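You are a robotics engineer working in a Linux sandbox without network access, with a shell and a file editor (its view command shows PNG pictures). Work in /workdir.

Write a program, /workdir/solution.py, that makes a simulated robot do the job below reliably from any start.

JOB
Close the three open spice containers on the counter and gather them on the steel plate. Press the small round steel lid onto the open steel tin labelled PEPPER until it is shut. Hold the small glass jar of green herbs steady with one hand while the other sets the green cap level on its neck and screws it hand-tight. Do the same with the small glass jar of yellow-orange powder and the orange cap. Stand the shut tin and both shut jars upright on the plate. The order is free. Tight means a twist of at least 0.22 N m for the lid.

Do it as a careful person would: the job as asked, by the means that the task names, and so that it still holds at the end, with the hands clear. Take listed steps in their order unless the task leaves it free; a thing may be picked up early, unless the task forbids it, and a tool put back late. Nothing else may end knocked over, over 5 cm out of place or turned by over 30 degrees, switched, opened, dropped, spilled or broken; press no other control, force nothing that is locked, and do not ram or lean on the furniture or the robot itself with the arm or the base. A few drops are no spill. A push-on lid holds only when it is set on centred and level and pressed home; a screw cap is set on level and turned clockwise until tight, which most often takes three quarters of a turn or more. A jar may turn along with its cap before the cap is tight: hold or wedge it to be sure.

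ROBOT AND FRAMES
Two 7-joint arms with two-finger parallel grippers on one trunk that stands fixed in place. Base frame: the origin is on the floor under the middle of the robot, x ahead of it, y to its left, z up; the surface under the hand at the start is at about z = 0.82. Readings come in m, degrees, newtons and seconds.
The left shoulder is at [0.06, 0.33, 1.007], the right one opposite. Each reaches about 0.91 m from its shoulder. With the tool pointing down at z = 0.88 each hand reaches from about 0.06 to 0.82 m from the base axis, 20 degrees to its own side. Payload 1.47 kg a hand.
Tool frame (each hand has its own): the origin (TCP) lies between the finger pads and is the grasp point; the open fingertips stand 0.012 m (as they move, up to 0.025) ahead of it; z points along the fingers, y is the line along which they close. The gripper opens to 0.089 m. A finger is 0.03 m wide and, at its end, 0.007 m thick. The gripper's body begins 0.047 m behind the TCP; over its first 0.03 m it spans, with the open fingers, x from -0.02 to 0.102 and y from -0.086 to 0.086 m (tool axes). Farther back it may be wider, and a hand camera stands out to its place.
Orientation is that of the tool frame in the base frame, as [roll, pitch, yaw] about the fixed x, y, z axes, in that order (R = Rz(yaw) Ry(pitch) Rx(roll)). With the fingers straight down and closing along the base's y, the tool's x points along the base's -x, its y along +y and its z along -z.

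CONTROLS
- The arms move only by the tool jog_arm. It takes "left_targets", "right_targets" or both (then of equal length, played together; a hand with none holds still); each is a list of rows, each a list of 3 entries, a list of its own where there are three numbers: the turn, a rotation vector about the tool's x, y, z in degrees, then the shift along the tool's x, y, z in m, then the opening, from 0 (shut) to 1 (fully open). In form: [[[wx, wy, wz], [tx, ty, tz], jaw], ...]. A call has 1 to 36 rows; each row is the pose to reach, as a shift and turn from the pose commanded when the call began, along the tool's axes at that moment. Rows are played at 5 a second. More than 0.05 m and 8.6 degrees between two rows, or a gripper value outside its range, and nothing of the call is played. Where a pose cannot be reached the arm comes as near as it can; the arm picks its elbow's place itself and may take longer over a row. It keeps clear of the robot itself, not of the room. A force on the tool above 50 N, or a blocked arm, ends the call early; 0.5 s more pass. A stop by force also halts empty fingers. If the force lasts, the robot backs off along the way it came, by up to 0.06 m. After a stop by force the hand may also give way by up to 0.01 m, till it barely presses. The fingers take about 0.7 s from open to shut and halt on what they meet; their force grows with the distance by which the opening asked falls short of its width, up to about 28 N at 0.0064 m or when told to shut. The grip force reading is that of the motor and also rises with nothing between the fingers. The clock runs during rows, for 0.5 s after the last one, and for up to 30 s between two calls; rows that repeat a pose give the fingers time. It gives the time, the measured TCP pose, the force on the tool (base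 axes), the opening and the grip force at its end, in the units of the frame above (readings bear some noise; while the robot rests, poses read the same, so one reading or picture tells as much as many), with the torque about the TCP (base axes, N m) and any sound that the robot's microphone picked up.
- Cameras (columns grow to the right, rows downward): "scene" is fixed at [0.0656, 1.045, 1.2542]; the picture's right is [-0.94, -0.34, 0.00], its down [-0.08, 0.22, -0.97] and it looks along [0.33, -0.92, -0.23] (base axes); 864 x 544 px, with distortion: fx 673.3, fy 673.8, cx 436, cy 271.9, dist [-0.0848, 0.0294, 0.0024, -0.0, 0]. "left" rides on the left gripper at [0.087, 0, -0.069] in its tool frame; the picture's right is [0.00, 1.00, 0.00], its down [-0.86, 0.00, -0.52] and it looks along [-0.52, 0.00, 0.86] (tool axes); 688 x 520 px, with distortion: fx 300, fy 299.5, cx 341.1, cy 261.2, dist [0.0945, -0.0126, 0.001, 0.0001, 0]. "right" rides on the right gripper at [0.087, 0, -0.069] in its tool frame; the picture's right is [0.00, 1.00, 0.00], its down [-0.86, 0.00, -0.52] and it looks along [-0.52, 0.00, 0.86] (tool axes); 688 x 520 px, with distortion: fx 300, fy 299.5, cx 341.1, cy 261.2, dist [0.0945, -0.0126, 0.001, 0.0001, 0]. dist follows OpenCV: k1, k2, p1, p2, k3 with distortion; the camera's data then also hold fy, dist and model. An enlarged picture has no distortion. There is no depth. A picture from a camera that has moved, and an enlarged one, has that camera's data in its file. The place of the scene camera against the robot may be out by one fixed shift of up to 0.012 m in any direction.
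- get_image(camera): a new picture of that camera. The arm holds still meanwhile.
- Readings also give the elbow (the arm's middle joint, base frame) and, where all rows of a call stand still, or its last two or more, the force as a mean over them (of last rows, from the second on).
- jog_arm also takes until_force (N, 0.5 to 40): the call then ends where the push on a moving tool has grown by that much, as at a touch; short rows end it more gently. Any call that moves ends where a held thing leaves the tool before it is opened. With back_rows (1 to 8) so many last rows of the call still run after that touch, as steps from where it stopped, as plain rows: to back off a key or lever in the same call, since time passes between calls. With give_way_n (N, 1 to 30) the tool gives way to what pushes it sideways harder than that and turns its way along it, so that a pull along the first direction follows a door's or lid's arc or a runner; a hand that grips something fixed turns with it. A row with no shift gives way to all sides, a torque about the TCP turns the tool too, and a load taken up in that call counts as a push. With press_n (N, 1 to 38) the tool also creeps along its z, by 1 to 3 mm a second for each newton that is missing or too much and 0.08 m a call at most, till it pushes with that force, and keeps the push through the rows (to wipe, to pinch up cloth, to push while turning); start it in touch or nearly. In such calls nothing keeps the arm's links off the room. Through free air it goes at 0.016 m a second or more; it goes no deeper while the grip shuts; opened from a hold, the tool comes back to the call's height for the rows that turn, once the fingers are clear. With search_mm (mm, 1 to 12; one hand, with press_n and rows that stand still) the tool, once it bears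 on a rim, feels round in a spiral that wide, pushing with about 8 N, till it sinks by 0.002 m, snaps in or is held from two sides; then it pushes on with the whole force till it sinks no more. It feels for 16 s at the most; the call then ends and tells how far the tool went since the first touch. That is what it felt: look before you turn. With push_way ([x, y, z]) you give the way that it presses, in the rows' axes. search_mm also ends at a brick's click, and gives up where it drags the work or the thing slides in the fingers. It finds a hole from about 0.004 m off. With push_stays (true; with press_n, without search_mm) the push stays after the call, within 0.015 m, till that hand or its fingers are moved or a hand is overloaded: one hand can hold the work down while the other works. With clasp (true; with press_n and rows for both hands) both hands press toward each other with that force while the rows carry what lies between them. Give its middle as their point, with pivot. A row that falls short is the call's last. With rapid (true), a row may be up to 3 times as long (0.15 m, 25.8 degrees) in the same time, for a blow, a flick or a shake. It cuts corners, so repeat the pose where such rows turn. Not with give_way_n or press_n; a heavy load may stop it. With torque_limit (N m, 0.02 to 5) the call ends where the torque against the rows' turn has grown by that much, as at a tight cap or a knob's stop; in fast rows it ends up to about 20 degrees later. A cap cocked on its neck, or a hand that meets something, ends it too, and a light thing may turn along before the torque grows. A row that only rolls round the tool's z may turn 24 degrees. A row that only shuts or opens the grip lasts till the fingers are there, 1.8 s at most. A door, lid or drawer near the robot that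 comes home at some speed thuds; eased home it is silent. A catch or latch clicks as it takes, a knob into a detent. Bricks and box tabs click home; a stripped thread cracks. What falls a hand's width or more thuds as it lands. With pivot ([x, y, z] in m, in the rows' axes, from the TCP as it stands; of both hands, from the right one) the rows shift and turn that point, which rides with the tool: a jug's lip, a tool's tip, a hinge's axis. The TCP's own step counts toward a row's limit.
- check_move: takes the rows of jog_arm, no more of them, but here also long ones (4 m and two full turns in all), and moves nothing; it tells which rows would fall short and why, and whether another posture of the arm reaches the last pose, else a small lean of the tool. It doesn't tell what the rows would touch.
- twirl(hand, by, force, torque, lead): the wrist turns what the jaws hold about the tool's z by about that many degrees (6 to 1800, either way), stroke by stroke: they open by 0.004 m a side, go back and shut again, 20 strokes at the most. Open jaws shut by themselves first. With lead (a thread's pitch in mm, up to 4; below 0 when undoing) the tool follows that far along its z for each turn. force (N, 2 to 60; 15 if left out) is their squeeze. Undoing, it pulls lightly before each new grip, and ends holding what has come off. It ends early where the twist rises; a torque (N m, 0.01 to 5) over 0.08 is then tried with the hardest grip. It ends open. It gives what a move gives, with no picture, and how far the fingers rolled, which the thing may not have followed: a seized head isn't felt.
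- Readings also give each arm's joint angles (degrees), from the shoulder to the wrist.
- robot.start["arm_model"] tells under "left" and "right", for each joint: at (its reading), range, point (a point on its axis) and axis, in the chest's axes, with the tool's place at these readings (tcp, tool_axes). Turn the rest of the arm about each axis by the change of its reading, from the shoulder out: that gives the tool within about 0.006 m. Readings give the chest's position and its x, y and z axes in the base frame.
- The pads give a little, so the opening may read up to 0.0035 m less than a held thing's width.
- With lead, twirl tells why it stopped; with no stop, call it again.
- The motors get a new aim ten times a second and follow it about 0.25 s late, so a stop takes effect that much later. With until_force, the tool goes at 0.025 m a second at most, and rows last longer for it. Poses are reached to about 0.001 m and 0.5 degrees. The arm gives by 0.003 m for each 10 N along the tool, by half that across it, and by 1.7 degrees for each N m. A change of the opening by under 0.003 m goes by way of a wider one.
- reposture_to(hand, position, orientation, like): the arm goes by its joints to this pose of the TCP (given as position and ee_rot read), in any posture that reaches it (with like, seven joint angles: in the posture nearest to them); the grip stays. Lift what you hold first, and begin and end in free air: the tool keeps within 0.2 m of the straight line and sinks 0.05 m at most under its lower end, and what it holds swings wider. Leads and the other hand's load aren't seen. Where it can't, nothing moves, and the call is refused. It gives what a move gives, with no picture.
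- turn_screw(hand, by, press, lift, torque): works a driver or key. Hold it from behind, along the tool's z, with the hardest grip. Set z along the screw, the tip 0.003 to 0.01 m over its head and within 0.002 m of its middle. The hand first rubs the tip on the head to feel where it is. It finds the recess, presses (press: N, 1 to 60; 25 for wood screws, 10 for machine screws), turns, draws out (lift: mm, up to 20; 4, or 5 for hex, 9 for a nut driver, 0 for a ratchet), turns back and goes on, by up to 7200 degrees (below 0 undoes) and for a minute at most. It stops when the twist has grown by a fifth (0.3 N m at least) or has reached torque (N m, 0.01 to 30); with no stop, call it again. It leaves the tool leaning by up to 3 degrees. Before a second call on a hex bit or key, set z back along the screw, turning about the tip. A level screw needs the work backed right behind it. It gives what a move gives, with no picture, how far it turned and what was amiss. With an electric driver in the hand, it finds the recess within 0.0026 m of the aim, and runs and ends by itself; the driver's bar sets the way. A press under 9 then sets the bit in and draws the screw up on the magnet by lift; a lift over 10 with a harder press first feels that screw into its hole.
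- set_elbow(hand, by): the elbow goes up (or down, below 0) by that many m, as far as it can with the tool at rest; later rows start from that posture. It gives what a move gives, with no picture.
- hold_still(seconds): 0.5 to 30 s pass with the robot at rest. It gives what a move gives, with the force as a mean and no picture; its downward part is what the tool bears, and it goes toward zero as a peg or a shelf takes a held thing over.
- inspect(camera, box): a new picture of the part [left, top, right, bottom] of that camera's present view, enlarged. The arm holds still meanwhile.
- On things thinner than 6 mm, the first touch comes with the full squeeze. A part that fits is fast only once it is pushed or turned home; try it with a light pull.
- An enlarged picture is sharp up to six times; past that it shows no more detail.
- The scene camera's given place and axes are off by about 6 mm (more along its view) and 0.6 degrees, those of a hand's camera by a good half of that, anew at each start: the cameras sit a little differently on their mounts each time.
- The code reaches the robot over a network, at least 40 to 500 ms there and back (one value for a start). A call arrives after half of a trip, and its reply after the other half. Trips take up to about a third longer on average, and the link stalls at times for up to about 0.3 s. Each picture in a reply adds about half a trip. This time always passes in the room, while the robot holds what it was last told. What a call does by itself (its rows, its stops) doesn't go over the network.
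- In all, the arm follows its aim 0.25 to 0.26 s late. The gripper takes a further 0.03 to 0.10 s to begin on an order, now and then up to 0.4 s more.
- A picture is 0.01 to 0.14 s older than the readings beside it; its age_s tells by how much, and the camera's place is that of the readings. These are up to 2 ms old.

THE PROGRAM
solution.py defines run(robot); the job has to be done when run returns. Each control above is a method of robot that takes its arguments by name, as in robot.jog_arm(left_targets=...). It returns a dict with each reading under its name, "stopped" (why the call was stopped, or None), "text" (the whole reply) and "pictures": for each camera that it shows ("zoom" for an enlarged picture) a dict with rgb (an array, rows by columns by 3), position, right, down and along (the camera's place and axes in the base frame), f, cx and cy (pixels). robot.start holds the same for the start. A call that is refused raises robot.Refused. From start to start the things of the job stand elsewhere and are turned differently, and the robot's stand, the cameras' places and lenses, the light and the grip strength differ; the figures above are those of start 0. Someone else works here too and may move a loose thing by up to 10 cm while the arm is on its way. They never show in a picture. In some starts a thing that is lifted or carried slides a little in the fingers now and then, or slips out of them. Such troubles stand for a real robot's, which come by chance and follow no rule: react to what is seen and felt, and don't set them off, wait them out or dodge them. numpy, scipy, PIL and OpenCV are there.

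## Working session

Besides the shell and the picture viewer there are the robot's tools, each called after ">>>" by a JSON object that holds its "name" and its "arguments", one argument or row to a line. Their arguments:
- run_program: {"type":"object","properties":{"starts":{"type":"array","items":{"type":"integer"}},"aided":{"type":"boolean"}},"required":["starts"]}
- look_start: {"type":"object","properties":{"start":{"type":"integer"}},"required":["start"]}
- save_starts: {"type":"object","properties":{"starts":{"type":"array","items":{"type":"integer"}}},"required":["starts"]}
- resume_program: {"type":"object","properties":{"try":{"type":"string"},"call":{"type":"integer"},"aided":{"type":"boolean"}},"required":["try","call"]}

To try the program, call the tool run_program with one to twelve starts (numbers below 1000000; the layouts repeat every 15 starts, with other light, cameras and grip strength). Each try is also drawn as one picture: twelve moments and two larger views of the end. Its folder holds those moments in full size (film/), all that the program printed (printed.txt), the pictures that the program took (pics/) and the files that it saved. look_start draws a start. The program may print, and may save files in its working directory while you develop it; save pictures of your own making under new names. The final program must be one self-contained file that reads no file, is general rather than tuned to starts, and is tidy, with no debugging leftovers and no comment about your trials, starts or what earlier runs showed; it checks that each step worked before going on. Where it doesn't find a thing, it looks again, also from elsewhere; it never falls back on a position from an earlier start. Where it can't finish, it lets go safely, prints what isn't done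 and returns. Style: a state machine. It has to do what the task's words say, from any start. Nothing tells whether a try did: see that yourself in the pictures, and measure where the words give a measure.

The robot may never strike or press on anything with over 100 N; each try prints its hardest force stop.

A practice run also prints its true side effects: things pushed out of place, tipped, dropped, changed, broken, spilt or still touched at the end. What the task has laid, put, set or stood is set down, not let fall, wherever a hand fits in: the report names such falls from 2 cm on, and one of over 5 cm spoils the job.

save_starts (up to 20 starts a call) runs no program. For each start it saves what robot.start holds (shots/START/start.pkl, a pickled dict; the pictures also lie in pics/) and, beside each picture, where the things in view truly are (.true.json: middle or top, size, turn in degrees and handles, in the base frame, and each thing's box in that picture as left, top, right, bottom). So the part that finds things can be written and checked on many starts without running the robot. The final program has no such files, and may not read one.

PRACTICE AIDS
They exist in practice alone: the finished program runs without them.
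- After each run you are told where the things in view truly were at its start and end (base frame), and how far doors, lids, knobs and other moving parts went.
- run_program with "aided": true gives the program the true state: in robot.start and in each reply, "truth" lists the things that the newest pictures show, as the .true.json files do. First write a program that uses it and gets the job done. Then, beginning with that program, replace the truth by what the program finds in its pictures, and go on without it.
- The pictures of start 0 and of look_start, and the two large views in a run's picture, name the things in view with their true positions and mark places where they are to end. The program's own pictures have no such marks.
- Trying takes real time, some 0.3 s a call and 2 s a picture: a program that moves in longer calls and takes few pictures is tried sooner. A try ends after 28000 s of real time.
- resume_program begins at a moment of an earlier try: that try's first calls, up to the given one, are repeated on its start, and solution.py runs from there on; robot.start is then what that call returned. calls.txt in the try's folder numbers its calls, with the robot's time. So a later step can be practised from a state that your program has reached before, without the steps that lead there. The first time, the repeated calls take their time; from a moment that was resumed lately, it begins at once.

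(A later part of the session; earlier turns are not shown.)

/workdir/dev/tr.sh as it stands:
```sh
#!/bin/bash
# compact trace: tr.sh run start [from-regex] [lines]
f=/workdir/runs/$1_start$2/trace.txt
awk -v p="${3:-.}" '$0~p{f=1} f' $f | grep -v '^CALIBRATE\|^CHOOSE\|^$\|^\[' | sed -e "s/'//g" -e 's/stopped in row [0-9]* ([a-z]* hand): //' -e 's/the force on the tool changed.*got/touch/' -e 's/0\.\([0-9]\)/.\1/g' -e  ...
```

>>> {"name": "run_program", "arguments": {
  "starts": [100,101,105,108,104,106,107,109],
  "aided": true
}}

```text
start 100: the program ran to its end; ended at 727 s after 449 calls; force stops 0; side effects: none; picture: runs/036_start100/film.png
truly, at the start (base frame, m): pepper tin middle [0.511, 0.119, 0.857], turned 79.0 degrees; steel dinner plate middle [0.69, 0.09, 0.83], turned -90.0 degrees; spice jar middle [0.541, -0.068, 0.87], turned 32.0 degrees; spice jar middle [0.444, -0.314, 0.87], turned -70.0 degrees; lid middle [0.55, 0.03, 0.829], turned -90.0 degrees; pepper tin lid middle [0.5, 0.27, 0.827], turned -90.0 degrees; lid middle [0.58, -0.17, 0.829], turned -90.0 degrees
truly, at the end (base frame, m): pepper tin middle [0.511, 0.119, 0.857], turned 79.0 degrees; steel dinner plate middle [0.69, 0.09, 0.83], turned -90.0 degrees; spice jar middle [0.585, -0.057, 0.87], turned 36.0 degrees; spice jar middle [0.727, 0.059, 0.874], turned 109.0 degrees; ginger root middle [0.51, -0.54, 0.834], turned -10.0 degrees; onion middle [0.58, -0.48, 0.859], turned -90.0 degrees; pepper tin lid middle [0.5, 0.27, 0.827], turned -90.0 degrees
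truly, parts that move: right burner knob turns from 0 (shut) to 180 (open) degrees: 0 at the start, 0 to 0 on the way, 0 at the end; lighter button slides from 0 (shut) to 14 (open) mm: -0 at the start, -0 to -0 on the way, -0 at the end; left burner knob turns from 0 (shut) to 180 (open) degrees: 0 at the start, 0 to 0 on the way, 0 at the end; right store cupboard door turns from 0 (shut) to 108 (open) degrees: 0 at the start, 0 to 0 on the way, 0 at the end; kitchen scale tare button slides from 0 (shut) to 2 (open) mm: -0 at the start, -0 to -0 on the way, -0 at the end; gas cock turns from 0 (shut) to 90 (open) degrees: 90 at the start, 90 to 90 on the way, 90 at the end
GATHER: injected topple
GATHER: the orange jar is not where it was seen
GATHER: injected topple
GATHER: the orange jar is not between the fingers
TURN_OVER: the right hand was stopped in row 10 (right hand): the force on the tool changed by as much as was asked; the commanded pose now lies on the row's line, as far along as the tool got
Not done: the tin is not shut.
Not done: the tin is not on the plate.
Not done: the green jar is not shut.
Not done: the green jar is not on the plate.
troubles 5

start 101: the program ran to its end; ended at 1024 s after 531 calls; force stops 0; side effects: none; picture: runs/036_start101/film.png
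truly, at the start (base frame, m): pepper tin middle [0.475, -0.13, 0.857], turned -151.0 degrees; steel dinner plate middle [0.69, 0.04, 0.83], turned -90.0 degrees; spice jar middle [0.413, 0.065, 0.87], turned -9.0 degrees; spice jar middle [0.514, -0.391, 0.87], turned -147.0 degrees; pepper tin lid middle [0.5, 0.22, 0.827], turned -90.0 degrees; lid middle [0.55, -0.02, 0.829], turned -90.0 degrees; lid middle [0.58, -0.22, 0.829], turned -90.0 degrees
truly, at the end (base frame, m): pepper tin middle [0.475, -0.13, 0.857], turned -151.0 degrees; steel dinner plate middle [0.69, 0.04, 0.83], turned -90.0 degrees; spice jar middle [0.413, 0.065, 0.87], turned -9.0 degrees; spice jar middle [0.73, 0.009, 0.874], turned -169.0 degrees; ginger root middle [0.51, -0.59, 0.834], turned -10.0 degrees; onion middle [0.58, -0.53, 0.859], turned -90.0 degrees; garlic bulb middle [0.61, -0.6, 0.846], turned -50.0 degrees
truly, parts that move: right burner knob turns from 0 (shut) to 180 (open) degrees: 0 at the start, 0 to 0 on the way, 0 at the end; lighter button slides from 0 (shut) to 14 (open) mm: -0 at the start, -0 to -0 on the way, -0 at the end; kitchen scale tare button slides from 0 (shut) to 2 (open) mm: -0 at the start, -0 to -0 on the way, -0 at the end; left store cupboard door turns from 0 (shut) to 108 (open) degrees: 0 at the start, 0 to 0 on the way, 0 at the end; gas cock turns from 0 (shut) to 90 (open) degrees: 90 at the start, 90 to 90 on the way, 90 at the end
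GATHER: injected topple
GATHER: the orange jar is not where it was seen
TURN_OVER: there is no room for the hand at the orange jar
TURN_OVER: there is no room for the hand at the orange jar
TURN_OVER: there is no room for the hand at the orange jar
GATHER: injected topple
GATHER: the orange jar is not where it was seen
Not done: the tin is not shut.
Not done: the tin is not on the plate.
Not done: the green jar is not shut.
Not done: the green jar is not on the plate.
troubles 7

start 105: the program ran to its end; ended at 535 s after 338 calls; force stops 0; side effects: none; picture: runs/036_start105/film.png
truly, at the start (base frame, m): pepper tin middle [0.429, 0.116, 0.857], turned 174.0 degrees; steel dinner plate middle [0.692, 0.041, 0.83], turned -3.0 degrees; spice jar middle [0.434, -0.005, 0.87], turned 179.0 degrees; spice jar middle [0.443, -0.289, 0.87], turned -103.0 degrees; pepper tin lid middle [0.5, 0.27, 0.827], turned -90.0 degrees; lid middle [0.55, 0.03, 0.829], turned -90.0 degrees; lid middle [0.58, -0.17, 0.829], turned -90.0 degrees
truly, at the end (base frame, m): pepper tin middle [0.551, 0.169, 0.857], turned -164.0 degrees; steel dinner plate middle [0.692, 0.041, 0.83], turned -3.0 degrees; spice jar middle [0.73, 0.011, 0.874], turned -168.0 degrees; spice jar middle [0.443, -0.289, 0.87], turned -103.0 degrees; ginger root middle [0.51, -0.54, 0.834], turned -10.0 degrees; onion middle [0.58, -0.48, 0.859], turned -90.0 degrees; pepper tin lid middle [0.5, 0.27, 0.827], turned -90.0 degrees
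truly, parts that move: right burner knob turns from 0 (shut) to 180 (open) degrees: 0 at the start, 0 to 0 on the way, 0 at the end; lighter button slides from 0 (shut) to 14 (open) mm: -0 at the start, -0 to -0 on the way, -0 at the end; left store cupboard door turns from 0 (shut) to 108 (open) degrees: 0 at the start, 0 to 0 on the way, 0 at the end; right store cupboard door turns from 0 (shut) to 108 (open) degrees: 0 at the start, 0 to 0 on the way, 0 at the end; gas cock turns from 0 (shut) to 90 (open) degrees: 90 at the start, 90 to 90 on the way, 90 at the end
GATHER: injected topple
GATHER: injected topple
GATHER: the green jar is not where it was seen
Not done: the tin is not shut.
Not done: the tin is not on the plate.
Not done: the orange jar is not shut.
Not done: the orange jar is not on the plate.
troubles 3

start 108: the program ran to its end; ended at 507 s after 264 calls; force stops 0; side effects: none; picture: runs/036_start108/film.png
truly, at the start (base frame, m): pepper tin middle [0.513, 0.161, 0.857], turned 25.0 degrees; steel dinner plate middle [0.69, 0.09, 0.83], turned -90.0 degrees; spice jar middle [0.591, -0.086, 0.87], turned 33.0 degrees; spice jar middle [0.549, -0.322, 0.87], turned -39.0 degrees; lid middle [0.58, -0.17, 0.829], turned -90.0 degrees; pepper tin lid middle [0.5, 0.27, 0.827], turned -90.0 degrees; lid middle [0.55, 0.03, 0.829], turned -90.0 degrees; onion middle [0.58, -0.48, 0.859], turned -90.0 degrees; ginger root middle [0.51, -0.54, 0.834], turned -10.0 degrees
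truly, at the end (base frame, m): pepper tin middle [0.662, -0.222, 0.857], turned -12.0 degrees; steel dinner plate middle [0.69, 0.09, 0.83], turned -90.0 degrees; spice jar middle [0.727, 0.058, 0.874], turned 95.0 degrees; spice jar middle [0.549, -0.322, 0.87], turned -39.0 degrees; ginger root middle [0.51, -0.54, 0.834], turned -10.0 degrees; onion middle [0.58, -0.48, 0.859], turned -90.0 degrees; pepper tin lid middle [0.5, 0.27, 0.827], turned -90.0 degrees
truly, parts that move: right burner knob turns from 0 (shut) to 180 (open) degrees: 0 at the start, 0 to 0 on the way, 0 at the end; lighter button slides from 0 (shut) to 14 (open) mm: -0 at the start, -0 to -0 on the way, -0 at the end; left burner knob turns from 0 (shut) to 180 (open) degrees: 0 at the start, 0 to 0 on the way, 0 at the end
GATHER: injected topple
GATHER: injected topple
Not done: the tin is not shut.
Not done: the tin is not on the plate.
Not done: the orange jar is not shut.
Not done: the orange jar is not on the plate.
troubles 2

start 104: the program ran to its end; ended at 1094 s after 666 calls; force stops 0; side effects: thali was pushed out of place; picture: runs/036_start104/film.png
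truly, at the start (base frame, m): pepper tin middle [0.559, 0.31, 0.857], turned -81.0 degrees; steel dinner plate middle [0.64, 0.14, 0.83], turned -90.0 degrees; spice jar middle [0.433, 0.01, 0.87], turned -103.0 degrees; spice jar middle [0.43, -0.139, 0.87], turned -36.0 degrees; pepper tin lid middle [0.45, 0.32, 0.827], turned -90.0 degrees; lid middle [0.5, 0.08, 0.829], turned -90.0 degrees; lid middle [0.53, -0.12, 0.829], turned -90.0 degrees; right burner knob middle [0.766, 0.159, 0.873], turned to 0.0 degrees (shut 0.0, open 180.0); onion middle [0.53, -0.43, 0.859], turned -90.0 degrees
truly, at the end (base frame, m): pepper tin middle [0.67, 0.301, 0.861], turned -44.0 degrees; steel dinner plate middle [0.696, 0.279, 0.83], turned -41.0 degrees; spice jar middle [0.607, -0.038, 0.87], turned -124.0 degrees; spice jar middle [0.733, 0.246, 0.874], turned -16.0 degrees; ginger root middle [0.46, -0.49, 0.834], turned -10.0 degrees; onion middle [0.53, -0.43, 0.859], turned -90.0 degrees; garlic bulb middle [0.56, -0.5, 0.846], turned -50.0 degrees; kitchen scale tare button middle [0.644, -0.625, 0.839], slid to -0.0 (shut 0.0, open 0.002); pepper tin lid middle [0.67, 0.301, 0.895], turned 76.0 degrees; dish cloth middle [0.501, -0.771, 0.821], its own corners [[0.325, -0.635, 0.821], [0.365, -0.936, 0.821], [0.667, -0.902, 0.821], [0.627, -0.602, 0.821]], 100% lying open
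truly, parts that move: right burner knob turns from 0 (shut) to 180 (open) degrees: 0 at the start, 0 to 0 on the way, 0 at the end; kitchen scale tare button slides from 0 (shut) to 2 (open) mm: -0 at the start, -0 to -0 on the way, -0 at the end; lighter button slides from 0 (shut) to 14 (open) mm: -0 at the start, -0 to -0 on the way, -0 at the end; left burner knob turns from 0 (shut) to 180 (open) degrees: 0 at the start, 0 to 0 on the way, 0 at the end; right pot cupboard door turns from 0 (shut) to 108 (open) degrees: 0 at the start, 0 to 0 on the way, 0 at the end; left store cupboard door turns from 0 (shut) to 108 (open) degrees: 0 at the start, 0 to 0 on the way, 0 at the end; right store cupboard door turns from 0 (shut) to 108 (open) degrees: 0 at the start, 0 to 0 on the way, 0 at the end
GATHER: the green jar has slid down in the fingers
GATHER: the green jar has slid down in the fingers
GATHER: the left hand falls short of its goal
GATHER: the left hand falls short of its goal
GATHER: the plate is not where it was seen
MAKE_ROOM: the left hand falls short of its goal
MAKE_ROOM: the left hand falls short of its goal
MAKE_ROOM: the left hand falls short of its goal
MAKE_ROOM: the left hand falls short of its goal
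MAKE_ROOM: the left hand falls short of its goal
MAKE_ROOM: the left hand falls short of its goal
Not done: the green jar is not on the plate.
troubles 11

start 106: the program ran to its end; ended at 864 s after 568 calls; force stops 0; side effects: none; picture: runs/036_start106/film.png
truly, at the start (base frame, m): pepper tin middle [0.359, 0.135, 0.857], turned 24.0 degrees; steel dinner plate middle [0.59, 0.14, 0.83], turned -90.0 degrees; spice jar middle [0.356, -0.032, 0.87], turned 46.0 degrees; spice jar middle [0.415, -0.275, 0.87], turned 123.0 degrees; lid middle [0.48, -0.12, 0.829], turned -90.0 degrees; lid middle [0.45, 0.08, 0.829], turned -90.0 degrees; pepper tin lid middle [0.4, 0.32, 0.827], turned -90.0 degrees; onion middle [0.48, -0.43, 0.859], turned -90.0 degrees; milk pan middle [0.7, -0.24, 0.869], turned -110.0 degrees; right burner knob middle [0.716, 0.159, 0.873], turned to 0.0 degrees (shut 0.0, open 180.0)
truly, at the end (base frame, m): pepper tin middle [0.594, 0.181, 0.861], turned 43.0 degrees; steel dinner plate middle [0.59, 0.14, 0.83], turned -90.0 degrees; spice jar middle [0.552, 0.107, 0.874], turned 21.0 degrees; spice jar middle [0.626, 0.108, 0.874], turned 1.0 degrees; ginger root middle [0.41, -0.49, 0.834], turned -10.0 degrees; onion middle [0.48, -0.43, 0.859], turned -90.0 degrees; garlic bulb middle [0.51, -0.5, 0.846], turned -50.0 degrees; kitchen scale tare button middle [0.594, -0.625, 0.839], slid to -0.0 (shut 0.0, open 0.002); dish cloth middle [0.451, -0.771, 0.821], its own corners [[0.275, -0.635, 0.821], [0.315, -0.936, 0.821], [0.617, -0.902, 0.821], [0.577, -0.602, 0.821]], 100% lying open
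truly, parts that move: right burner knob turns from 0 (shut) to 180 (open) degrees: 0 at the start, 0 to 0 on the way, 0 at the end; lighter button slides from 0 (shut) to 14 (open) mm: -0 at the start, -0 to -0 on the way, -0 at the end; kitchen scale tare button slides from 0 (shut) to 2 (open) mm: -0 at the start, -0 to -0 on the way, -0 at the end; left burner knob turns from 0 (shut) to 180 (open) degrees: 0 at the start, 0 to 0 on the way, 0 at the end; gas cock turns from 0 (shut) to 90 (open) degrees: 90 at the start, 90 to 90 on the way, 90 at the end
GATHER: the green jar has slid down in the fingers
GATHER: the orange jar has slipped
GATHER: the orange jar has slipped out of the fingers
troubles 3

start 107: the program ran to its end; ended at 924 s after 547 calls; force stops 0; side effects: none; picture: runs/036_start107/film.png
truly, at the start (base frame, m): pepper tin middle [0.395, 0.005, 0.857], turned -39.0 degrees; steel dinner plate middle [0.64, 0.04, 0.83], turned -90.0 degrees; spice jar middle [0.445, -0.12, 0.87], turned -48.0 degrees; spice jar middle [0.386, -0.498, 0.87], turned -177.0 degrees; lid middle [0.5, -0.02, 0.829], turned -90.0 degrees; pepper tin lid middle [0.45, 0.22, 0.827], turned -90.0 degrees; lid middle [0.53, -0.22, 0.829], turned -90.0 degrees; onion middle [0.53, -0.53, 0.859], turned -90.0 degrees; ginger root middle [0.46, -0.59, 0.834], turned -10.0 degrees
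truly, at the end (base frame, m): pepper tin middle [0.651, 0.093, 0.861], turned -54.0 degrees; steel dinner plate middle [0.655, 0.058, 0.83], turned -83.0 degrees; spice jar middle [0.69, 0.027, 0.874], turned -67.0 degrees; spice jar middle [0.617, 0.026, 0.874], turned -107.0 degrees; onion middle [0.53, -0.53, 0.859], turned -90.0 degrees; ginger root middle [0.46, -0.59, 0.834], turned -10.0 degrees; garlic bulb middle [0.56, -0.6, 0.846], turned -50.0 degrees
truly, parts that move: right burner knob turns from 0 (shut) to 180 (open) degrees: 0 at the start, 0 to 0 on the way, 0 at the end; left burner knob turns from 0 (shut) to 180 (open) degrees: 0 at the start, 0 to 0 on the way, 0 at the end; left store cupboard door turns from 0 (shut) to 108 (open) degrees: 0 at the start, 0 to 0 on the way, 0 at the end; right pot cupboard door turns from 0 (shut) to 108 (open) degrees: 0 at the start, 0 to 0 on the way, 0 at the end; right store cupboard door turns from 0 (shut) to 108 (open) degrees: 0 at the start, 0 to 0 on the way, 0 at the end; kitchen scale tare button slides from 0 (shut) to 2 (open) mm: -0 at the start, -0 to -0 on the way, -0 at the end; top right drawer unit drawer slides from 0 (shut) to 475 (open) mm: 0 at the start, 0 to 0 on the way, 0 at the end; second right drawer unit drawer slides from 0 (shut) to 475 (open) mm: 0 at the start, 0 to 0 on the way, 0 at the end
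GATHER: the left hand was stopped in row 3 (left hand): the force on the tool changed by as much as was asked; the commanded pose now lies on the row's line, as far along as the tool got
MAKE_ROOM: the orange jar has slid down in the fingers
GATHER: the right hand was stopped in row 2 (right hand): the force on the tool changed by as much as was asked; the commanded pose now lies on the row's line, as far along as the tool got
troubles 3

start 109: the program ran to its end; ended at 792 s after 548 calls; force stops 0; side effects: thali was pushed out of place; picture: runs/036_start109/film.png
truly, at the start (base frame, m): pepper tin middle [0.585, 0.344, 0.857], turned -148.0 degrees; steel dinner plate middle [0.64, 0.14, 0.83], turned -90.0 degrees; spice jar middle [0.434, 0.013, 0.87], turned -50.0 degrees; spice jar middle [0.4, -0.345, 0.87], turned -115.0 degrees; lid middle [0.53, -0.12, 0.829], turned -90.0 degrees; lid middle [0.5, 0.08, 0.829], turned -90.0 degrees
truly, at the end (base frame, m): pepper tin middle [0.674, 0.246, 0.861], turned -140.0 degrees; steel dinner plate middle [0.687, 0.205, 0.83], turned -66.0 degrees; spice jar middle [0.726, 0.173, 0.874], turned -79.0 degrees; spice jar middle [0.649, 0.174, 0.874], turned 12.0 degrees; ginger root middle [0.46, -0.49, 0.834], turned -10.0 degrees; onion middle [0.53, -0.43, 0.859], turned -90.0 degrees; garlic bulb middle [0.56, -0.5, 0.846], turned -50.0 degrees; kitchen scale tare button middle [0.644, -0.625, 0.839], slid to -0.0 (shut 0.0, open 0.002); dish cloth middle [0.501, -0.771, 0.821], its own corners [[0.325, -0.635, 0.821], [0.365, -0.936, 0.821], [0.667, -0.901, 0.821], [0.627, -0.601, 0.821]], 100% lying open
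truly, parts that move: right burner knob turns from 0 (shut) to 180 (open) degrees: 0 at the start, 0 to 0 on the way, 0 at the end; kitchen scale tare button slides from 0 (shut) to 2 (open) mm: -0 at the start, -0 to -0 on the way, -0 at the end; lighter button slides from 0 (shut) to 14 (open) mm: -0 at the start, -0 to -0 on the way, -0 at the end; left burner knob turns from 0 (shut) to 180 (open) degrees: 0 at the start, 0 to 0 on the way, 0 at the end; right pot cupboard door turns from 0 (shut) to 108 (open) degrees: 0 at the start, 0 to 0 on the way, 0 at the end; left store cupboard door turns from 0 (shut) to 108 (open) degrees: 0 at the start, 0 to 0 on the way, 0 at the end; right store cupboard door turns from 0 (shut) to 108 (open) degrees: 0 at the start, 0 to 0 on the way, 0 at the end; top right drawer unit drawer slides from 0 (shut) to 475 (open) mm: 0 at the start, 0 to 0 on the way, 0 at the end
GATHER: the green jar has slid down in the fingers
GATHER: the left hand falls short of its goal
GATHER: the orange jar has slipped
GATHER: the plate is not where it was seen
troubles 4
```

```bash
cd /workdir/dev; echo == 104; ./tr.sh 036 104 'SLIP' 90 175 | grep -v '^RECOVER\|^SURVEY'; 
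```

```text
== 104
  ** SLIP g jar at [.5707 .0479 .9318] w .0426 -> .0425 call 261
     call 266 l [.6678, .1006, .9315] F [-.1, -.6, .1] w .0425 touch 
  TROUBLE the g jar has slid down in the fingers call 266 {left: ([.6678, .1006, .9315], .0425), right: ([.3598, -.5001, 1.1498], .0887)}
   way g jar l dip 90 az -60>-51 lifts 39 39 39 0 (.0s)
     call 278 l [.6276, -.0172, .9315] F [-.5, -.1, -.5] w .0425 touch 
   identify {plate: [.673, .204], g jar: [.604, -.04], o jar: [.43, -.138], tin: [.674, .24, .824], o cap: [.529, -.12]} True
GATHER call 289 t 453.3 g jar
   measure call 293 l plate/plate xy [.674  .2049] moved 1.1 rise 1.4 shown .98  ERR [-1.  -.1] z .83 tilt 0 yaw -63.0
   measure call 293 l tin/lid xy [.6586 .2359] moved 15.6 rise -3.4 shown .91  ERR [ .6 -.1] z .861 tilt 0 yaw -66.0
   measure call 296 l g jar/g cap xy [ .6066 -.0379] moved 3.1 rise -7.4 shown 1.00  ERR [-.4  .1] z .87 tilt 0 yaw -124.0
  TROUBLE the left hand falls short of its goal call 302 {left: ([.6012, -.0357, 1.0588], .0609), right: ([.36, -.5001, 1.1499], .0887)}
   identify {plate: [.673, .204], g jar: [.606, -.041], o jar: [.43, -.134], tin: [.659, .236, .824], o cap: [.529, -.121]} True
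GATHER call 314 t 484.5 g jar
   measure call 318 l plate/plate xy [.6742 .2049] moved 1.3 rise 1.4 shown .97  ERR [-.8 -.1] z .83 tilt 0 yaw -63.0
   measure call 318 l tin/lid xy [.6587 .236 ] moved .1 rise -3.4 shown .82  ERR [ .7 -0. ] z .861 tilt 0 yaw -66.0
   measure call 321 l g jar/g cap xy [ .6066 -.0381] moved 2.8 rise -7.6 shown 1.00  ERR [-.4 -.1] z .87 tilt 0 yaw -124.0
  TROUBLE the left hand falls short of its goal call 327 {left: ([.6027, -.0336, 1.0582], .061), right: ([.3597, -.5002, 1.1502], .0887)}
   identify {plate: [.673, .204], g jar: [.605, -.041], o jar: [.429, -.137], tin: [.659, .236, .824], o cap: [.529, -.121]} True
SIGHT call 341 t 525.5 o jar
   measure call 344 r o jar/o jar xy [ .4301 -.139 ] moved 2.7 rise -1.0 shown .93  ERR [ .1 -0. ] z .87 tilt 0 yaw -36.0
FETCH call 344 t 529.1 o jar
   measure call 349 r o cap/o cap xy [ .5302 -.1198] moved 1.4 rise -.2 shown 1.00  ERR [.2 .2] z .829 tilt 0 yaw -9.0
   way o cap r dip 90 az 14>-47 lifts 114 114 114 (.0s)
HOLD call 359 t 552.4 o jar
   place check o jar 8/.66 10/.51 16/.25
SET_CAP call 365 t 568.6 o jar
     call 367 r [.4277, -.138, .9449] F [-.5, .1, 1.1] w .0388 touch 
     call 368 r [.429, -.1382, .9334] F [1.1, .4, -.4] w .0388 it sank and bears again, or is held from two sides [the right tool went since the first touch: [.0003, -.0006, -
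SCREW call 368 t 574.8 o jar
GATHER call 415 t 645.2 o jar
   measure call 422 l plate/plate xy [.6743 .2049] moved 1.3 rise 1.3 shown .98  ERR [-.7 -.1] z .83 tilt 0 yaw -63.0
   measure call 422 l tin/lid xy [.6588 .2359] moved .1 rise -3.2 shown .78  ERR [ .8 -.1] z .861 tilt 0 yaw -66.0
   measure call 425 l o jar/o cap xy [ .4297 -.1386] moved .6 rise -2.6 shown .72  ERR [-.3  .4] z .87 tilt 0 yaw -36.0
   way o jar l dip 68 az -52>-44 lifts 0 0 0 0 0 0 39 39 39 39 39 (.0s)
  ** SLIP o jar at [.6267 .1009 .9318] w .0412 -> .0413 call 449
   place check plate 75/.34 148/.28 43/.22
  TROUBLE the plate is not where it was seen call 455 {left: ([.7129, .1742, .9317], .0413), right: ([.3598, -.5002, 1.1499], .0887)}
   way o jar l dip 68 az -44>-26 lifts 39 39 39 0 (.0s)
     call 467 l [.6071, .0627, .9317] F [.7, -.1, -.4] w .0413 touch 
   identify {plate: [.696, .278], g jar: [.607, -.041], o jar: [.602, .044], tin: [.681, .309, .824]} True
GATHER call 478 t 734.9 o jar
   measure call 484 l plate/plate xy [.6955 .2795] moved 1.4 rise 1.7 shown .79  ERR [-.5  .5] z .83 tilt 0 yaw -41.0
   measure call 484 l tin/lid xy [.6698 .301 ] moved 13.8 rise -2.9 shown .79  ERR [-.2 -0. ] z .861 tilt 0 yaw -44.0
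   measure call 488 l o jar/o cap xy [.6044 .0434] moved 2.4 rise -7.4 shown .87  ERR [-.6  .4] z .87 tilt 0 yaw -26.0
   way o jar l dip 68 az -48>-37 lifts 0 0 0 39 39 39 39 (.0s)
   place check plate 147/.23 105/.22 101/.22
     call 513 l [.7324, .2465, .8983] F [.6, -.5, -.6] w .0425 touch 
   identify {plate: [.695, .279], g jar: [.606, -.041], o jar: [.722, .243, .824], tin: [.67, .301, .824]} True
MAKE_ROOM call 522 t 795.5 g jar
   measure call 529 l o jar/o cap xy [.733  .2461] moved 11.3 rise -5.6 shown .96  ERR [0.  .1] z .874 tilt 0 yaw -16.0
  TROUBLE the left hand falls short of its goal call 535 {left: ([.7083, .2633, 1.0619], .0608), right: ([.3597, -.4998, 1.1497], .0887)}
   identify {plate: [.696, .279], g jar: [.606, -.041], o jar: [.722, .24, .824], tin: [.67, .301, .824]} True
MAKE_ROOM call 547 t 847.9 g jar
   measure call 552 l o jar/o cap xy [.7329 .2459] moved 12.2 rise -5.2 shown .93  ERR [-.1 -.1] z .874 tilt 0 yaw -16.0
   measure call 554 l o jar/o cap xy [.7328 .2462] moved .3 rise -7.1 shown 1.00  ERR [-.2  .2] z .874 tilt 0 yaw -16.0
  TROUBLE the left hand falls short of its goal call 560 {left: ([.7083, .2692, 1.0605], .061), right: ([.3601, -.5001, 1.1497], .0887)}
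   identify {plate: [.696, .279], g jar: [.606, -.04], o jar: [.723, .245, .824], tin: [.67, .301, .824]} True
MAKE_ROOM call 572 t 898.9 g jar
   measure call 577 l o jar/o cap xy [.733 .246] moved 9.5 rise -6.5 shown .98  ERR [-0.  0.] z .874 tilt 0 yaw -16.0
  TROUBLE the left hand falls short of its goal call 583 {left: ([.7086, .2636, 1.0626], .0607), right: ([.3601, -.5003, 1.1495], .0887)}
   identify {plate: [.695, .277], g jar: [.606, -.041], o jar: [.722, .239, .824], tin: [.67, .301, .824]} True
MAKE_ROOM call 595 t 947.9 g jar
   measure call 602 l o jar/o cap xy [.7329 .2461] moved 13.0 rise -5.8 shown .93  ERR [-.1  .1] z .874 tilt 0 yaw -16.0
   measure call 604 l o jar/o cap xy [.733  .2462] moved .1 rise -7.4 shown 1.00  ERR [0.  .2] z .874 tilt 0 yaw -16.0
  TROUBLE the left hand falls short of its goal call 610 {left: ([.7076, .2712, 1.0614], .0609), right: ([.36, -.5, 1.1502], .0887)}
   identify {plate: [.695, .279], g jar: [.607, -.041], o jar: [.723, .243, .824], tin: [.67, .301, .824]} True
MAKE_ROOM call 622 t 1004.6 g jar
   measure call 627 l o jar/o cap xy [.7329 .2458] moved 9.7 rise -5.5 shown .96  ERR [-.1 -.2] z .874 tilt 0 yaw -16.0
  TROUBLE the left hand falls short of its goal call 633 {left: ([.7066, .2647, 1.0618], .0608), right: ([.3598, -.4998, 1.1498], .0887)}
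   identify {plate: [.695, .278], g jar: [.606, -.041], o jar: [.72, .239, .824], tin: [.67, .301, .824]} True
MAKE_ROOM call 645 t 105.9 g jar
```

```bash
cd /workdir/dev; echo == 109; ./tr.sh 036 109 'SLIP' 120 175 | grep -v '^RECOVER\|^SURVEY\|^SIGHT\|^FETCH\|^HOLD\|^SCREW\|^SET_CAP\|cap/. cap' | head -60; echo == 107;  ./tr.sh 036 107 'SLIP' 120 175 | grep -v '^RECOVER\|^SURVEY\|^SIGHT\|^FETCH\|^HOLD\|^SCREW\|^SET_CAP\|cap/. cap\|identify' | head -40
```

```text
== 109
  ** SLIP g jar at [.5628 .0498 .932 ] w .0422 -> .0404 call 224
     call 228 l [.6555, .0946, .932] F [.8, -.4, .9] w .0404 touch 
  TROUBLE the g jar has slid down in the fingers call 228 {left: ([.6555, .0946, .932], .0404), right: ([.3597, -.4998, 1.15], .0889)}
   way g jar l dip 90 az -60>-52 lifts 39 39 39 0 (.0s)
     call 240 l [.6176, -.0207, .9318] F [.0, .1, -.3] w .0404 touch 
   identify {plate: [.684, .205], g jar: [.609, -.03], o jar: [.4, -.338], tin: [.684, .24, .824], o cap: [.529, -.121]} True
GATHER call 251 t 364.8 g jar
   measure call 255 l plate/plate xy [.6864 .2052] moved 3.0 rise 2.1 shown .81  ERR [-.6  .2] z .83 tilt 0 yaw -66.0
   measure call 255 l tin/lid xy [.6722 .2368] moved 12.2 rise -2.5 shown .81  ERR [ .2 -.2] z .861 tilt 0 yaw -141.0
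   measure call 258 l g jar/g cap xy [ .6101 -.0271] moved 3.2 rise -7.6 shown .96  ERR [-.9 -.1] z .87 tilt 0 yaw -69.0
   way g jar l dip 68 az -33>-43 lifts 0 0 39 39 39 (.0s)
   place check plate 4/.30 137/.26 124/.23
     call 276 l [.7255, .1731, .8966] F [.0, .5, -.6] w .0426 touch 
   identify {plate: [.684, .206], g jar: [.725, .172, .824], o jar: [.408, -.341], tin: [.672, .237, .824], o cap: [.529, -.121]} True
   measure call 290 r o jar/o jar xy [ .3995 -.3448] moved 9.5 rise .2 shown .99  ERR [-.5  .2] z .87 tilt 0 yaw -115.0
   way o cap r dip 90 az 24>-58 lifts 0 0 0 111 114 114 (.0s)
   place check o jar 6/.78 16/.45 13/.38
     call 317 r [.4011, -.3445, .9469] F [.5, .2, .7] w .0392 touch 
     call 318 r [.4004, -.3467, .9358] F [.3, .0, 1.0] w .0392 it sank and bears again, or is held from two sides [the right tool went since the first touch: [-.0011, -.002, -
MAKE_ROOM call 363 t 536.1 o jar
   measure call 366 r o jar/o cap xy [ .3992 -.345 ] moved .4 rise -3.3 shown 1.00  ERR [-.8 -0. ] z .87 tilt 0 yaw -116.0
   way o jar r dip 90 az -2>17 lifts 0 0 0 (.0s)
     call 378 r [.4186, -.22, .8936] F [.2, -.7, -.5] w .042 touch 
GATHER call 380 t 562.6 o jar
   measure call 385 l plate/plate xy [.6862 .2057] moved 2.2 rise 1.6 shown .79  ERR [-.8  .7] z .83 tilt 0 yaw -66.0
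   measure call 385 l tin/lid xy [.6721 .2373] moved .5 rise -3.0 shown .86  ERR [.1 .3] z .861 tilt 0 yaw -141.0
   measure call 385 l g jar/g cap xy [.724  .1742] moved 2.8 rise -7.1 shown .55  ERR [-2.   1.2] z .874 tilt 0 yaw -79.0
   measure call 388 l o jar/o cap xy [ .419  -.2194] moved 1.2 rise -1.1 shown .89  ERR [-0.   .6] z .87 tilt 0 yaw -92.0
  TROUBLE the left hand falls short of its goal call 394 {left: ([.4161, -.2181, 1.0572], .0609), right: ([.3601, -.4999, 1.15], .0891)}
   identify {plate: [.684, .206], g jar: [.722, .175, .824], o jar: [.416, -.216], tin: [.672, .237, .824]} True
GATHER call 406 t 593.5 o jar
   measure call 410 l plate/plate xy [.6864 .2054] moved 2.9 rise 1.6 shown .79  ERR [-.6  .4] z .83 tilt 0 yaw -66.0
   measure call 410 l tin/lid xy [.6723 .2369] moved .5 rise -3.0 shown .82  ERR [ .3 -.1] z .861 tilt 0 yaw -141.0
   measure call 410 l g jar/g cap xy [.7246 .1736] moved 2.7 rise -5.9 shown .51  ERR [-1.4  .6] z .874 tilt 0 yaw -79.0
   measure call 413 l o jar/o cap xy [ .419  -.2195] moved 4.6 rise -2.0 shown .85  ERR [-0.   .5] z .87 tilt 0 yaw -92.0
   way o jar l dip 90 az -57>55 lifts 0 0 0 0 0 0 0 0 39 39 39 (.0s)
  ** SLIP o jar at [.6434 .1483 .9321] w .0427 -> .0358 call 444
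  TROUBLE the o jar has slipped call 445 {left: ([.6556, .1687, .9322], .0358), right: ([.3601, -.4999, 1.1501], .0891)}
   way o jar l dip 90 az 55>-56 lifts 39 39 0 (.0s)
     call 455 l [.6168, .0592, .9283] F [.9, .5, -.4] w .0358 touch 
   identify {plate: [.684, .205], g jar: [.725, .172, .824], o jar: [.627, .041], tin: [.672, .237, .824]} True
GATHER call 466 t 674.3 o jar
   measure call 470 l plate/plate xy [.6865 .205 ] moved 2.3 rise 2.0 shown .80  ERR [-.5  0. ] z .83 tilt 0 yaw -66.0
   measure call 470 l tin/lid xy [.6741 .2455] moved 8.8 rise -2.4 shown .83  ERR [ .1 -.5] z .861 tilt 0 yaw -14.0
   measure call 470 l g jar/g cap xy [.7249 .1734] moved 1.9 rise -6.0 shown .55  ERR [-1.1  .4] z .874 tilt 0 yaw -79.0
   measure call 473 l o jar/o cap xy [.6292 .0421] moved 2.1 rise -5.1 shown .84  ERR [-.8  .1] z .87 tilt 0 yaw -9.0
   way o jar l dip 90 az -57>45 lifts 0 39 39 39 (.0s)
   place check plate 18/.31 129/.29 58/.26
  TROUBLE the plate is not where it was seen call 487 {left: ([.6493, .1749, .9318], .0427), right: ([.3596, -.4998, 1.1503], .0891)}
   way o jar l dip 90 az 45>-20 lifts 39 39 39 0 (.0s)
     call 499 l [.5379, .1589, .8943] F [1.2, .6, .4] w .0427 touch 
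   identify {plate: [.684, .206], g jar: [.725, .172, .824], o jar: [.535, .162], tin: [.674, .245, .824]} True
GATHER call 510 t 736.2 o jar
   measure call 514 l plate/plate xy [.6864 .2051] moved 2.4 rise 1.9 shown .80  ERR [-.6  .1] z .83 tilt 0 yaw -66.0
   measure call 514 l tin/lid xy [.6741 .2456] moved .1 rise -2.4 shown .81  ERR [ .1 -.4] z .861 tilt 0 yaw -14.0
   measure call 514 l g jar/g cap xy [.7249 .1736] moved 2.0 rise -7.1 shown .60  ERR [-1.1  .6] z .874 tilt 0 yaw -79.0
   measure call 517 l o jar/o cap xy [.5358 .1598] moved 2.2 rise -4.2 shown 1.00  ERR [-.2 -.2] z .87 tilt 0 yaw -53.0
   way o jar l dip 90 az -19>45 lifts 0 39 39 39 (.0s)
   place check plate 1/.34 123/.27 57/.27
     call 533 l [.6487, .1736, .8968] F [.7, .5, .4] w .0429 touch 
== 107
  ** SLIP g jar at [ .5652 -.0525  .9324] w .0431 -> .0415 call 253
     call 254 l [.5968, -.0351, .9324] F [-1.2, -.8, .1] w .0415 touch 
  TROUBLE the left hand was touch call 254 {left: ([.5968, -.0351, .9324], .0415), right: ([.3597, -.5001, 1.1503], .0885)}
   way g jar l dip 68 az -55>-41 lifts 39 39 0 (.0s)
     call 264 l [.5471, -.0979, .9327] F [.0, .2, -.3] w .0415 touch 
GATHER call 275 t 459.9 g jar
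   measure call 281 l plate/plate xy [.6514 .0537] moved .7 rise 1.1 shown 1.00  ERR [-.6 -.3] z .83 tilt 0 yaw -83.0
   measure call 281 l tin/lid xy [.6479 .0886] moved 5.1 rise -2.3 shown .85  ERR [-.1 -.4] z .861 tilt 0 yaw -54.0
   measure call 284 l g jar/g cap xy [ .5392 -.1223] moved 3.3 rise -7.7 shown 1.00  ERR [ .2 -.3] z .87 tilt 0 yaw -55.0
   way g jar l dip 68 az -44>-56 lifts 0 0 39 39 39 39 0 (.0s)
   place check plate 4/.51 122/.28 133/.23
     call 311 l [.688, .0226, .8974] F [-.5, .6, .3] w .0418 touch 
MAKE_ROOM call 320 t 532.2 o jar
   measure call 327 r o jar/o jar xy [ .3868 -.4975] moved 2.8 rise -.5 shown 1.00  ERR [.8 .5] z .87 tilt 0 yaw -177.0
   way o jar r dip 90 az -27>-11 lifts 0 0 0 (.0s)
     call 336 r [.396, -.4541, .8999] F [-.3, 1.0, -.3] w .0429 touch 
  TROUBLE the o jar has slid down in the fingers call 336 {left: ([.3598, .5003, 1.1499], .0887), right: ([.396, -.4541, .8999], .0429)}
     call 340 r [.3961, -.454, .8998] F [.5, .1, .7] w .0429 touch 
MAKE_ROOM call 351 t 584.2 o jar
   measure call 356 r o jar/o jar xy [ .3956 -.4527] moved 7.8 rise -.0 shown .89  ERR [.6 .3] z .87 tilt 0 yaw -17.0
   way o jar r dip 90 az -19>-11 lifts 0 0 (.0s)
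     call 367 r [.4059, -.3958, .8934] F [.0, -.1, -.1] w .043 touch 
   measure call 372 r o jar/o jar xy [ .4078 -.3962] moved .5 rise .3 shown .94  ERR [.8 .8] z .87 tilt 0 yaw -162.0
   way o cap r dip 90 az 13>-44 lifts 0 0 111 114 114 (.0s)
   place check o jar 5/.69 19/.39 16/.37
     call 402 r [.4072, -.3965, .9485] F [-.5, .3, -.1] w .0388 touch 
     call 403 r [.4087, -.3986, .937] F [.9, .2, .3] w .0388 it sank and bears again, or is held from two sides [the right tool went since the first touch: [.0012, -.002, -.01
GATHER call 448 t 758.9 o jar
   measure call 453 l plate/plate xy [.6518 .0536] moved .3 rise .9 shown 1.00  ERR [-.2 -.4] z .83 tilt 0 yaw -83.0
   measure call 453 l tin/lid xy [.6483 .0884] moved .4 rise -2.7 shown .84  ERR [ .3 -.6] z .861 tilt 0 yaw -54.0
   measure call 453 l g jar/g cap xy [.6877 .0231] moved 1.1 rise -8.2 shown 1.00  ERR [-.3  .1] z .874 tilt 0 yaw -67.0
   measure call 458 r o jar/o cap xy [ .4077 -.3948] moved 1.4 rise -4.1 shown 1.00  ERR [.7 .2] z .87 tilt 0 yaw -169.0
   way o jar r dip 90 az -11>42 lifts 0 0 0 0 0 0 0 0 39 39 39 (.0s)
  ** SLIP o jar at [ .5769 -.0528  .9304] w .0423 -> .0385 call 484
     call 485 r [.5814, -.0448, .9307] F [.7, -.4, .1] w .0385 touch 
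  TROUBLE the right hand was touch call 485 {left: ([.3604, .4995, 1.1504], .0889), right: ([.5814, -.0448, .9307], .0385)}
   way o jar r dip 90 az 35>37 lifts 39 0 (.0s)
     call 493 r [.5477, -.0776, .9306] F [.4, -.5, .3] w .0385 touch 
GATHER call 504 t 847.2 o jar
   measure call 510 l plate/plate xy [.6543 .0574] moved 1.4 rise 1.3 shown .97  ERR [-.7 -.6] z .83 tilt 0 yaw -83.0
```

```bash
cd /workdir/dev; G='topple\|measure.*jar\|TROUBLE\|^TURN\|^FIND\|call .* touch\|way \|^MAKE'; for s in 100 101; do echo == $s; ./tr.sh 036 $s 'TOPPLE' 200 150 | grep -i "$G" | grep -v identify | head -48; done; echo == 106; ./tr.sh 036 106 'SLIP' 200 150 | grep 'SLIP\|TROUBLE\|touch\|left the' | head -20
```

```text
== 100
  ** TOPPLE o jar toward 150 az 330 dip 52.0 call 138
     call 142 l [.4217, -.2873, .8896] F [-.6, .3, .4] w .0421 touch 
  TROUBLE injected topple call 147 {left: ([.4441, -.3088, .9631], .0), right: ([.3601, -.4999, 1.1498], .0887)}
   measure call 169 l o jar/o cap xy [ .4013 -.2462] moved 13.8 rise -11.2 shown .27 REJECTED  ERR [-13.7  3.8] z .842 tilt 90 yaw -135.0
  TROUBLE the o jar is not where it was seen call 169 {left: ([.3608, -.1577, 1.0278], .0608), right: ([.3602, -.5001, 1.1498], .0887)}
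FIND_TOPPLED call 181 t 282.1 o jar
   measure call 185 r o jar/o cap xy [ .4107 -.2739] moved 42.4 rise .0 shown .82 [134.0, True] ERR [-4.3  3.1] z .842 tilt 90 yaw -135.0
   measure call 187 r o jar/o cap xy [ .4117 -.2749] moved 1.4 rise .0 shown .82 [134.0, True] ERR [-3.3  2.1] z .842 tilt 90 yaw -135.0
TURN_OVER call 187 t 295.0 o jar
   measure call 190 r o jar/o cap xy [ .4137 -.2759] moved 2.2 rise .0 shown .65 [135.0, True] ERR [-1.3  1.1] z .842 tilt 90 yaw -135.0
   way o jar r dip 90 az 135>7 lifts 0 0 (.0s)
     call 202 r [.485, -.2767, .8464] F [.6, .1, -.4] w .0417 touch 
     call 211 r [.4707, -.2783, .8884] F [.8, .7, .0] w .0419 touch 
   measure call 228 l o jar/o cap xy [ .4832 -.2767] moved 5.0 rise -1.3 shown .72  ERR [-.8  .3] z .87 tilt 0 yaw -161.0
  ** TOPPLE o jar toward -150 az 30 dip 52.0 call 236
     call 240 l [.4508, -.2611, .8923] F [.3, -.1, .2] w .0416 touch 
  TROUBLE injected topple call 245 {left: ([.4823, -.2657, .9642], .0002), right: ([.36, -.4999, 1.1499], .0882)}
   measure call 283 l o jar/o cap xy [ .4574 -.2471] moved 2.8 rise -17.6 shown .54  ERR [21.4  7.9] z .842 tilt 90 yaw -102.0
   measure call 285 l o jar/o cap xy [ .4548 -.2439] moved 4.2 rise -26.7 shown .57  ERR [18.8 11.1] z .842 tilt 90 yaw -102.0
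  TROUBLE the o jar is not between the fingers call 291 {left: ([.4564, -.2433, .8935], .0), right: ([.3605, -.4995, 1.1503], .0882)}
FIND_TOPPLED call 303 t 49.3 o jar
   measure call 307 r o jar/o cap xy [ .4302 -.2525] moved 43.3 rise .0 shown .59 [168.0, True] ERR [-5.8  2.5] z .842 tilt 90 yaw -102.0
   measure call 309 r o jar/o cap xy [ .4312 -.2525] moved 1.0 rise .0 shown .71 [168.0, True] ERR [-4.8  2.5] z .842 tilt 90 yaw -102.0
TURN_OVER call 309 t 501.9 o jar
   measure call 312 r o jar/o cap xy [ .4312 -.2535] moved 1.0 rise .0 shown .71 [167.0, True] ERR [-4.8  1.5] z .842 tilt 90 yaw -102.0
   way o jar r dip 90 az -13>100 lifts 0 0 (.0s)
     call 322 r [.4843, -.257, .8463] F [-.5, -.2, -1.1] w .0416 touch 
FIND_TOPPLED call 323 t 526.4 o jar
   measure call 326 r o jar/o cap xy [ .4863 -.2532] moved 4.5 rise .0 shown .61 [-8.0, True] ERR [-.7 -1.2] z .842 tilt 90 yaw 1.0
TURN_OVER call 326 t 531.4 o jar
   measure call 329 r o jar/o cap xy [ .4863 -.2502] moved 3.0 rise .0 shown .58 [-8.0, True] ERR [-.7  1.8] z .842 tilt 90 yaw 1.0
   way o jar r dip 90 az -80>10 lifts 0 (.0s)
     call 337 r [.4845, -.2575, .8469] F [-.2, -.3, .3] w .0416 touch 
     call 341 r [.5009, -.255, .8696] F [-.7, .9, .7] w .0614 touch 
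  TROUBLE the right hand was touch call 341 {left: ([.3596, .5004, 1.1503], .0889), right: ([.5009, -.255, .8696], .0614)}
FIND_TOPPLED call 360 t 583.7 o jar
   measure call 364 r o jar/o cap xy [ .5072 -.391 ] moved 48.7 rise .0 shown .76 [8.0, True] ERR [ 1.2 -0. ] z .842 tilt 90 yaw 97.0
   measure call 366 r o jar/o cap xy [ .5082 -.39  ] moved 1.4 rise .0 shown .74 [8.0, True] ERR [2.2 1. ] z .842 tilt 90 yaw 97.0
TURN_OVER call 366 t 595.3 o jar
   measure call 369 r o jar/o cap xy [ .5072 -.39  ] moved 1.0 rise .0 shown .84 [8.0, True] ERR [1.2 1. ] z .842 tilt 90 yaw 97.0
   way o jar r dip 90 az 8>4 lifts 0 0 (.0s)
     call 379 r [.5037, -.2973, .847] F [.8, -.8, .6] w .0424 touch 
     call 387 r [.4922, -.2993, .8878] F [-.3, -.5, .9] w .0418 touch 
   measure call 404 l o jar/o cap xy [ .5035 -.2998] moved 6.4 rise -17.8 shown .83  ERR [-.5 -.8] z .87 tilt 0 yaw 76.0
   way o jar l dip 68 az -54>-22 lifts 0 0 0 0 29 29 29 39 39 39 39 (.0s)
     call 434 l [.7267, .0589, .8964] F [-.7, .2, .1] w .042 touch 
   measure call 447 l o jar/o cap xy [.7258 .059 ] moved 1.7 rise -7.8 shown .87  ERR [-1.2 -0. ] z .874 tilt 0 yaw 109.0
END t 727.1 calls 449 troubles 5 {left: array([-5.82894185e-03, -8.06484773e-05,  4.79189213e-03]), right: array([-.00015806,  .00121994,  .00160281])
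== 101
  ** TOPPLE o jar toward 105 az 105 dip 12.0 call 169
     call 173 r [.4225, .1955, .8819] F [.0, .3, -.1] w .0426 touch 
  TROUBLE injected topple call 178 {left: ([.3596, .5001, 1.1502], .0884), right: ([.431, .1617, .9198], .0)}
   measure call 204 r o jar/o cap xy [.4111 .2175] moved 22.7 rise 7.8 shown .39 REJECTED  ERR [-11.9  14.5] z .842 tilt 90 yaw 15.0
  TROUBLE the o jar is not where it was seen call 204 {left: ([.36, .4998, 1.1501], .0884), right: ([.3746, .1406, 1.0268], .0612)}
FIND_TOPPLED call 216 t 422.1 o jar
   measure call 222 l o jar/o cap xy [.4216 .2044] moved 49.5 rise .0 shown .84 [104.0, True] ERR [-1.4  1.4] z .842 tilt 90 yaw 15.0
   measure call 225 l o jar/o cap xy [.4206 .2094] moved 5.1 rise .0 shown .81 [104.0, True] ERR [-2.4  6.4] z .842 tilt 90 yaw 15.0
TURN_OVER call 225 t 441.2 o jar
   measure call 230 r o jar/o cap xy [.4236 .2024] moved 7.6 rise .0 shown .81 [105.0, True] ERR [ .6 -.6] z .842 tilt 90 yaw 15.0
  TROUBLE there is no room for the hand at the o jar call 230 {left: ([.3599, .5001, 1.1502], .0884), right: ([.4267, .1902, 1.0239], .0609)}
FIND_TOPPLED call 242 t 47.2 o jar
   measure call 248 l o jar/o cap xy [.4216 .2045] moved 49.5 rise .0 shown .84 [104.0, True] ERR [-1.4  1.5] z .842 tilt 90 yaw 15.0
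   measure call 250 l o jar/o cap xy [.4206 .2095] moved 5.1 rise .0 shown .81 [104.0, True] ERR [-2.4  6.5] z .842 tilt 90 yaw 15.0
TURN_OVER call 250 t 487.7 o jar
   measure call 257 r o jar/o cap xy [.4226 .2045] moved 5.4 rise .0 shown .82 [105.0, True] ERR [-.4  1.5] z .842 tilt 90 yaw 15.0
  TROUBLE there is no room for the hand at the o jar call 257 {left: ([.3592, .5, 1.1503], .0884), right: ([.4257, .1899, 1.0218], .0606)}
FIND_TOPPLED call 269 t 52.7 o jar
   measure call 274 l o jar/o cap xy [.4216 .2054] moved 48.5 rise .0 shown .85 [104.0, True] ERR [-1.4  2.4] z .842 tilt 90 yaw 15.0
   measure call 276 l o jar/o cap xy [.4206 .2094] moved 4.1 rise .0 shown .82 [104.0, True] ERR [-2.4  6.4] z .842 tilt 90 yaw 15.0
TURN_OVER call 276 t 535.4 o jar
   measure call 281 r o jar/o cap xy [.4226 .2044] moved 5.4 rise .0 shown .81 [105.0, True] ERR [-.4  1.4] z .842 tilt 90 yaw 15.0
  TROUBLE there is no room for the hand at the o jar call 281 {left: ([.3598, .5002, 1.1495], .0884), right: ([.4233, .1908, 1.0221], .0604)}
FIND_TOPPLED call 293 t 566.6 o jar
   measure call 297 l o jar/o cap xy [.422  .2044] moved 48.8 rise .0 shown .84 [104.0, True] ERR [-1.   1.4] z .842 tilt 90 yaw 15.0
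   measure call 299 l o jar/o cap xy [.421  .2094] moved 5.1 rise .0 shown .82 [104.0, True] ERR [-2.   6.4] z .842 tilt 90 yaw 15.0
MAKE_ROOM call 299 t 58.0 o jar
   way lid l dip 90 az 15>-16 lifts 57 0 0 (.0s)
     call 331 l [.5555, .1841, .8383] F [.1, .3, .4] w .0766 touch 
FIND_TOPPLED call 333 t 641.3 o jar
   measure call 335 l o jar/o cap xy [.42   .2094] moved 1.0 rise .0 shown .82 [104.0, True] ERR [-3.   6.4] z .842 tilt 90 yaw 15.0
TURN_OVER call 335 t 643.4 o jar
   measure call 342 r o jar/o cap xy [.423  .2044] moved 5.8 rise .0 shown .82 [105.0, True] ERR [0.  1.4] z .842 tilt 90 yaw 15.0
   way o jar r dip 90 az 105>12 lifts 0 33 33 39 39 39 39 39 39 39 0 0 0 (.1s)
     call 370 r [.5968, -.2164, .8481] F [.8, -.6, .9] w .0423 touch 
     call 378 r [.5856, -.2194, .8891] F [.1, .5, .1] w .0417 touch 
   measure call 397 r o jar/o cap xy [ .597  -.2167] moved 3.5 rise -1.8 shown .79  ERR [-2.   .3] z .87 tilt 0 yaw -153.0
  ** TOPPLE o jar toward -60 az -60 dip 12.0 call 403
     call 407 r [.6266, -.2702, .8809] F [.2, -1.0, .7] w .0416 touch 
  TROUBLE injected topple call 412 {left: ([.3599, .5004, 1.1498], .0889), right: ([.612, -.2432, .9586], .0003)}
   measure call 438 r o jar/o cap xy [ .6327 -.2924] moved 13.1 rise -3.9 shown .35 REJECTED  ERR [ -2.3 -23.4] z .842 tilt 90 yaw 32.0
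  TROUBLE the o jar is not where it was seen call 438 {left: ([.3597, .5001, 1.1496], .0889), right: ([.5258, -.2892, 1.0278], .0608)}
FIND_TOPPLED call 450 t 858.4 o jar
   measure call 454 r o jar/o cap xy [ .6378 -.2722] moved 46.9 rise .0 shown .82 [-59.0, True] ERR [ 2.8 -3.2] z .842 tilt 90 yaw 32.0
   measure call 456 r o jar/o cap xy [ .6358 -.2692] moved 3.6 rise .0 shown .79 [-59.0, True] ERR [ .8 -.2] z .842 tilt 90 yaw 32.0
TURN_OVER call 456 t 874.1 o jar
   measure call 459 r o jar/o cap xy [ .6368 -.2702] moved 1.4 rise .0 shown .78 [-58.0, True] ERR [ 1.8 -1.2] z .842 tilt 90 yaw 32.0
   way o jar r dip 90 az -58>6 lifts 0 (.0s)
== 106
  ** SLIP g jar at [.5513 .0541 .9321] w .0428 -> .042 call 257
     call 260 l [.6084, .0942, .9171] F [.1, .4, -.2] w .042 touch 
  TROUBLE the g jar has slid down in the fingers call 260 {left: ([.6084, .0942, .9171], .042), right: ([.3601, -.5001, 1.1501], .089)}
     call 272 l [.5757, -.0203, .9134] F [.6, .6, .6] w .042 touch 
     call 308 l [.6267, .11, .8984] F [-.5, .2, .0] w .0426 touch 
     call 350 r [.4135, -.2757, .9471] F [.2, .2, .3] w .0391 touch 
  ** SLIP o jar at [.5387 .0741 .932 ] w .0429 -> .0004 call 431
  TROUBLE the o jar has slipped call 432 {left: ([.36, .5, 1.1501], .0885), right: ([.5508, .1079, .9335], .0004)}
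     call 464 l [.576, -.0187, .8922] F [-.4, 1.1, .0] w .0429 touch 
     call 480 l [.582, .1318, .9931] F [.1, -.4, .0] w .0 the held thing left the tool 
  TROUBLE the o jar has slipped out of the fingers call 480 {left: ([.582, .1318, .9931], .0), right: ([.36, -.5003, 1.15], .0887)}
     call 519 l [.6247, .1096, .8966] F [-.5, -.1, -.5] w .0425 touch 
     call 553 r [.5511, .106, .8971] F [.0, .1, .4] w .0422 touch 
```

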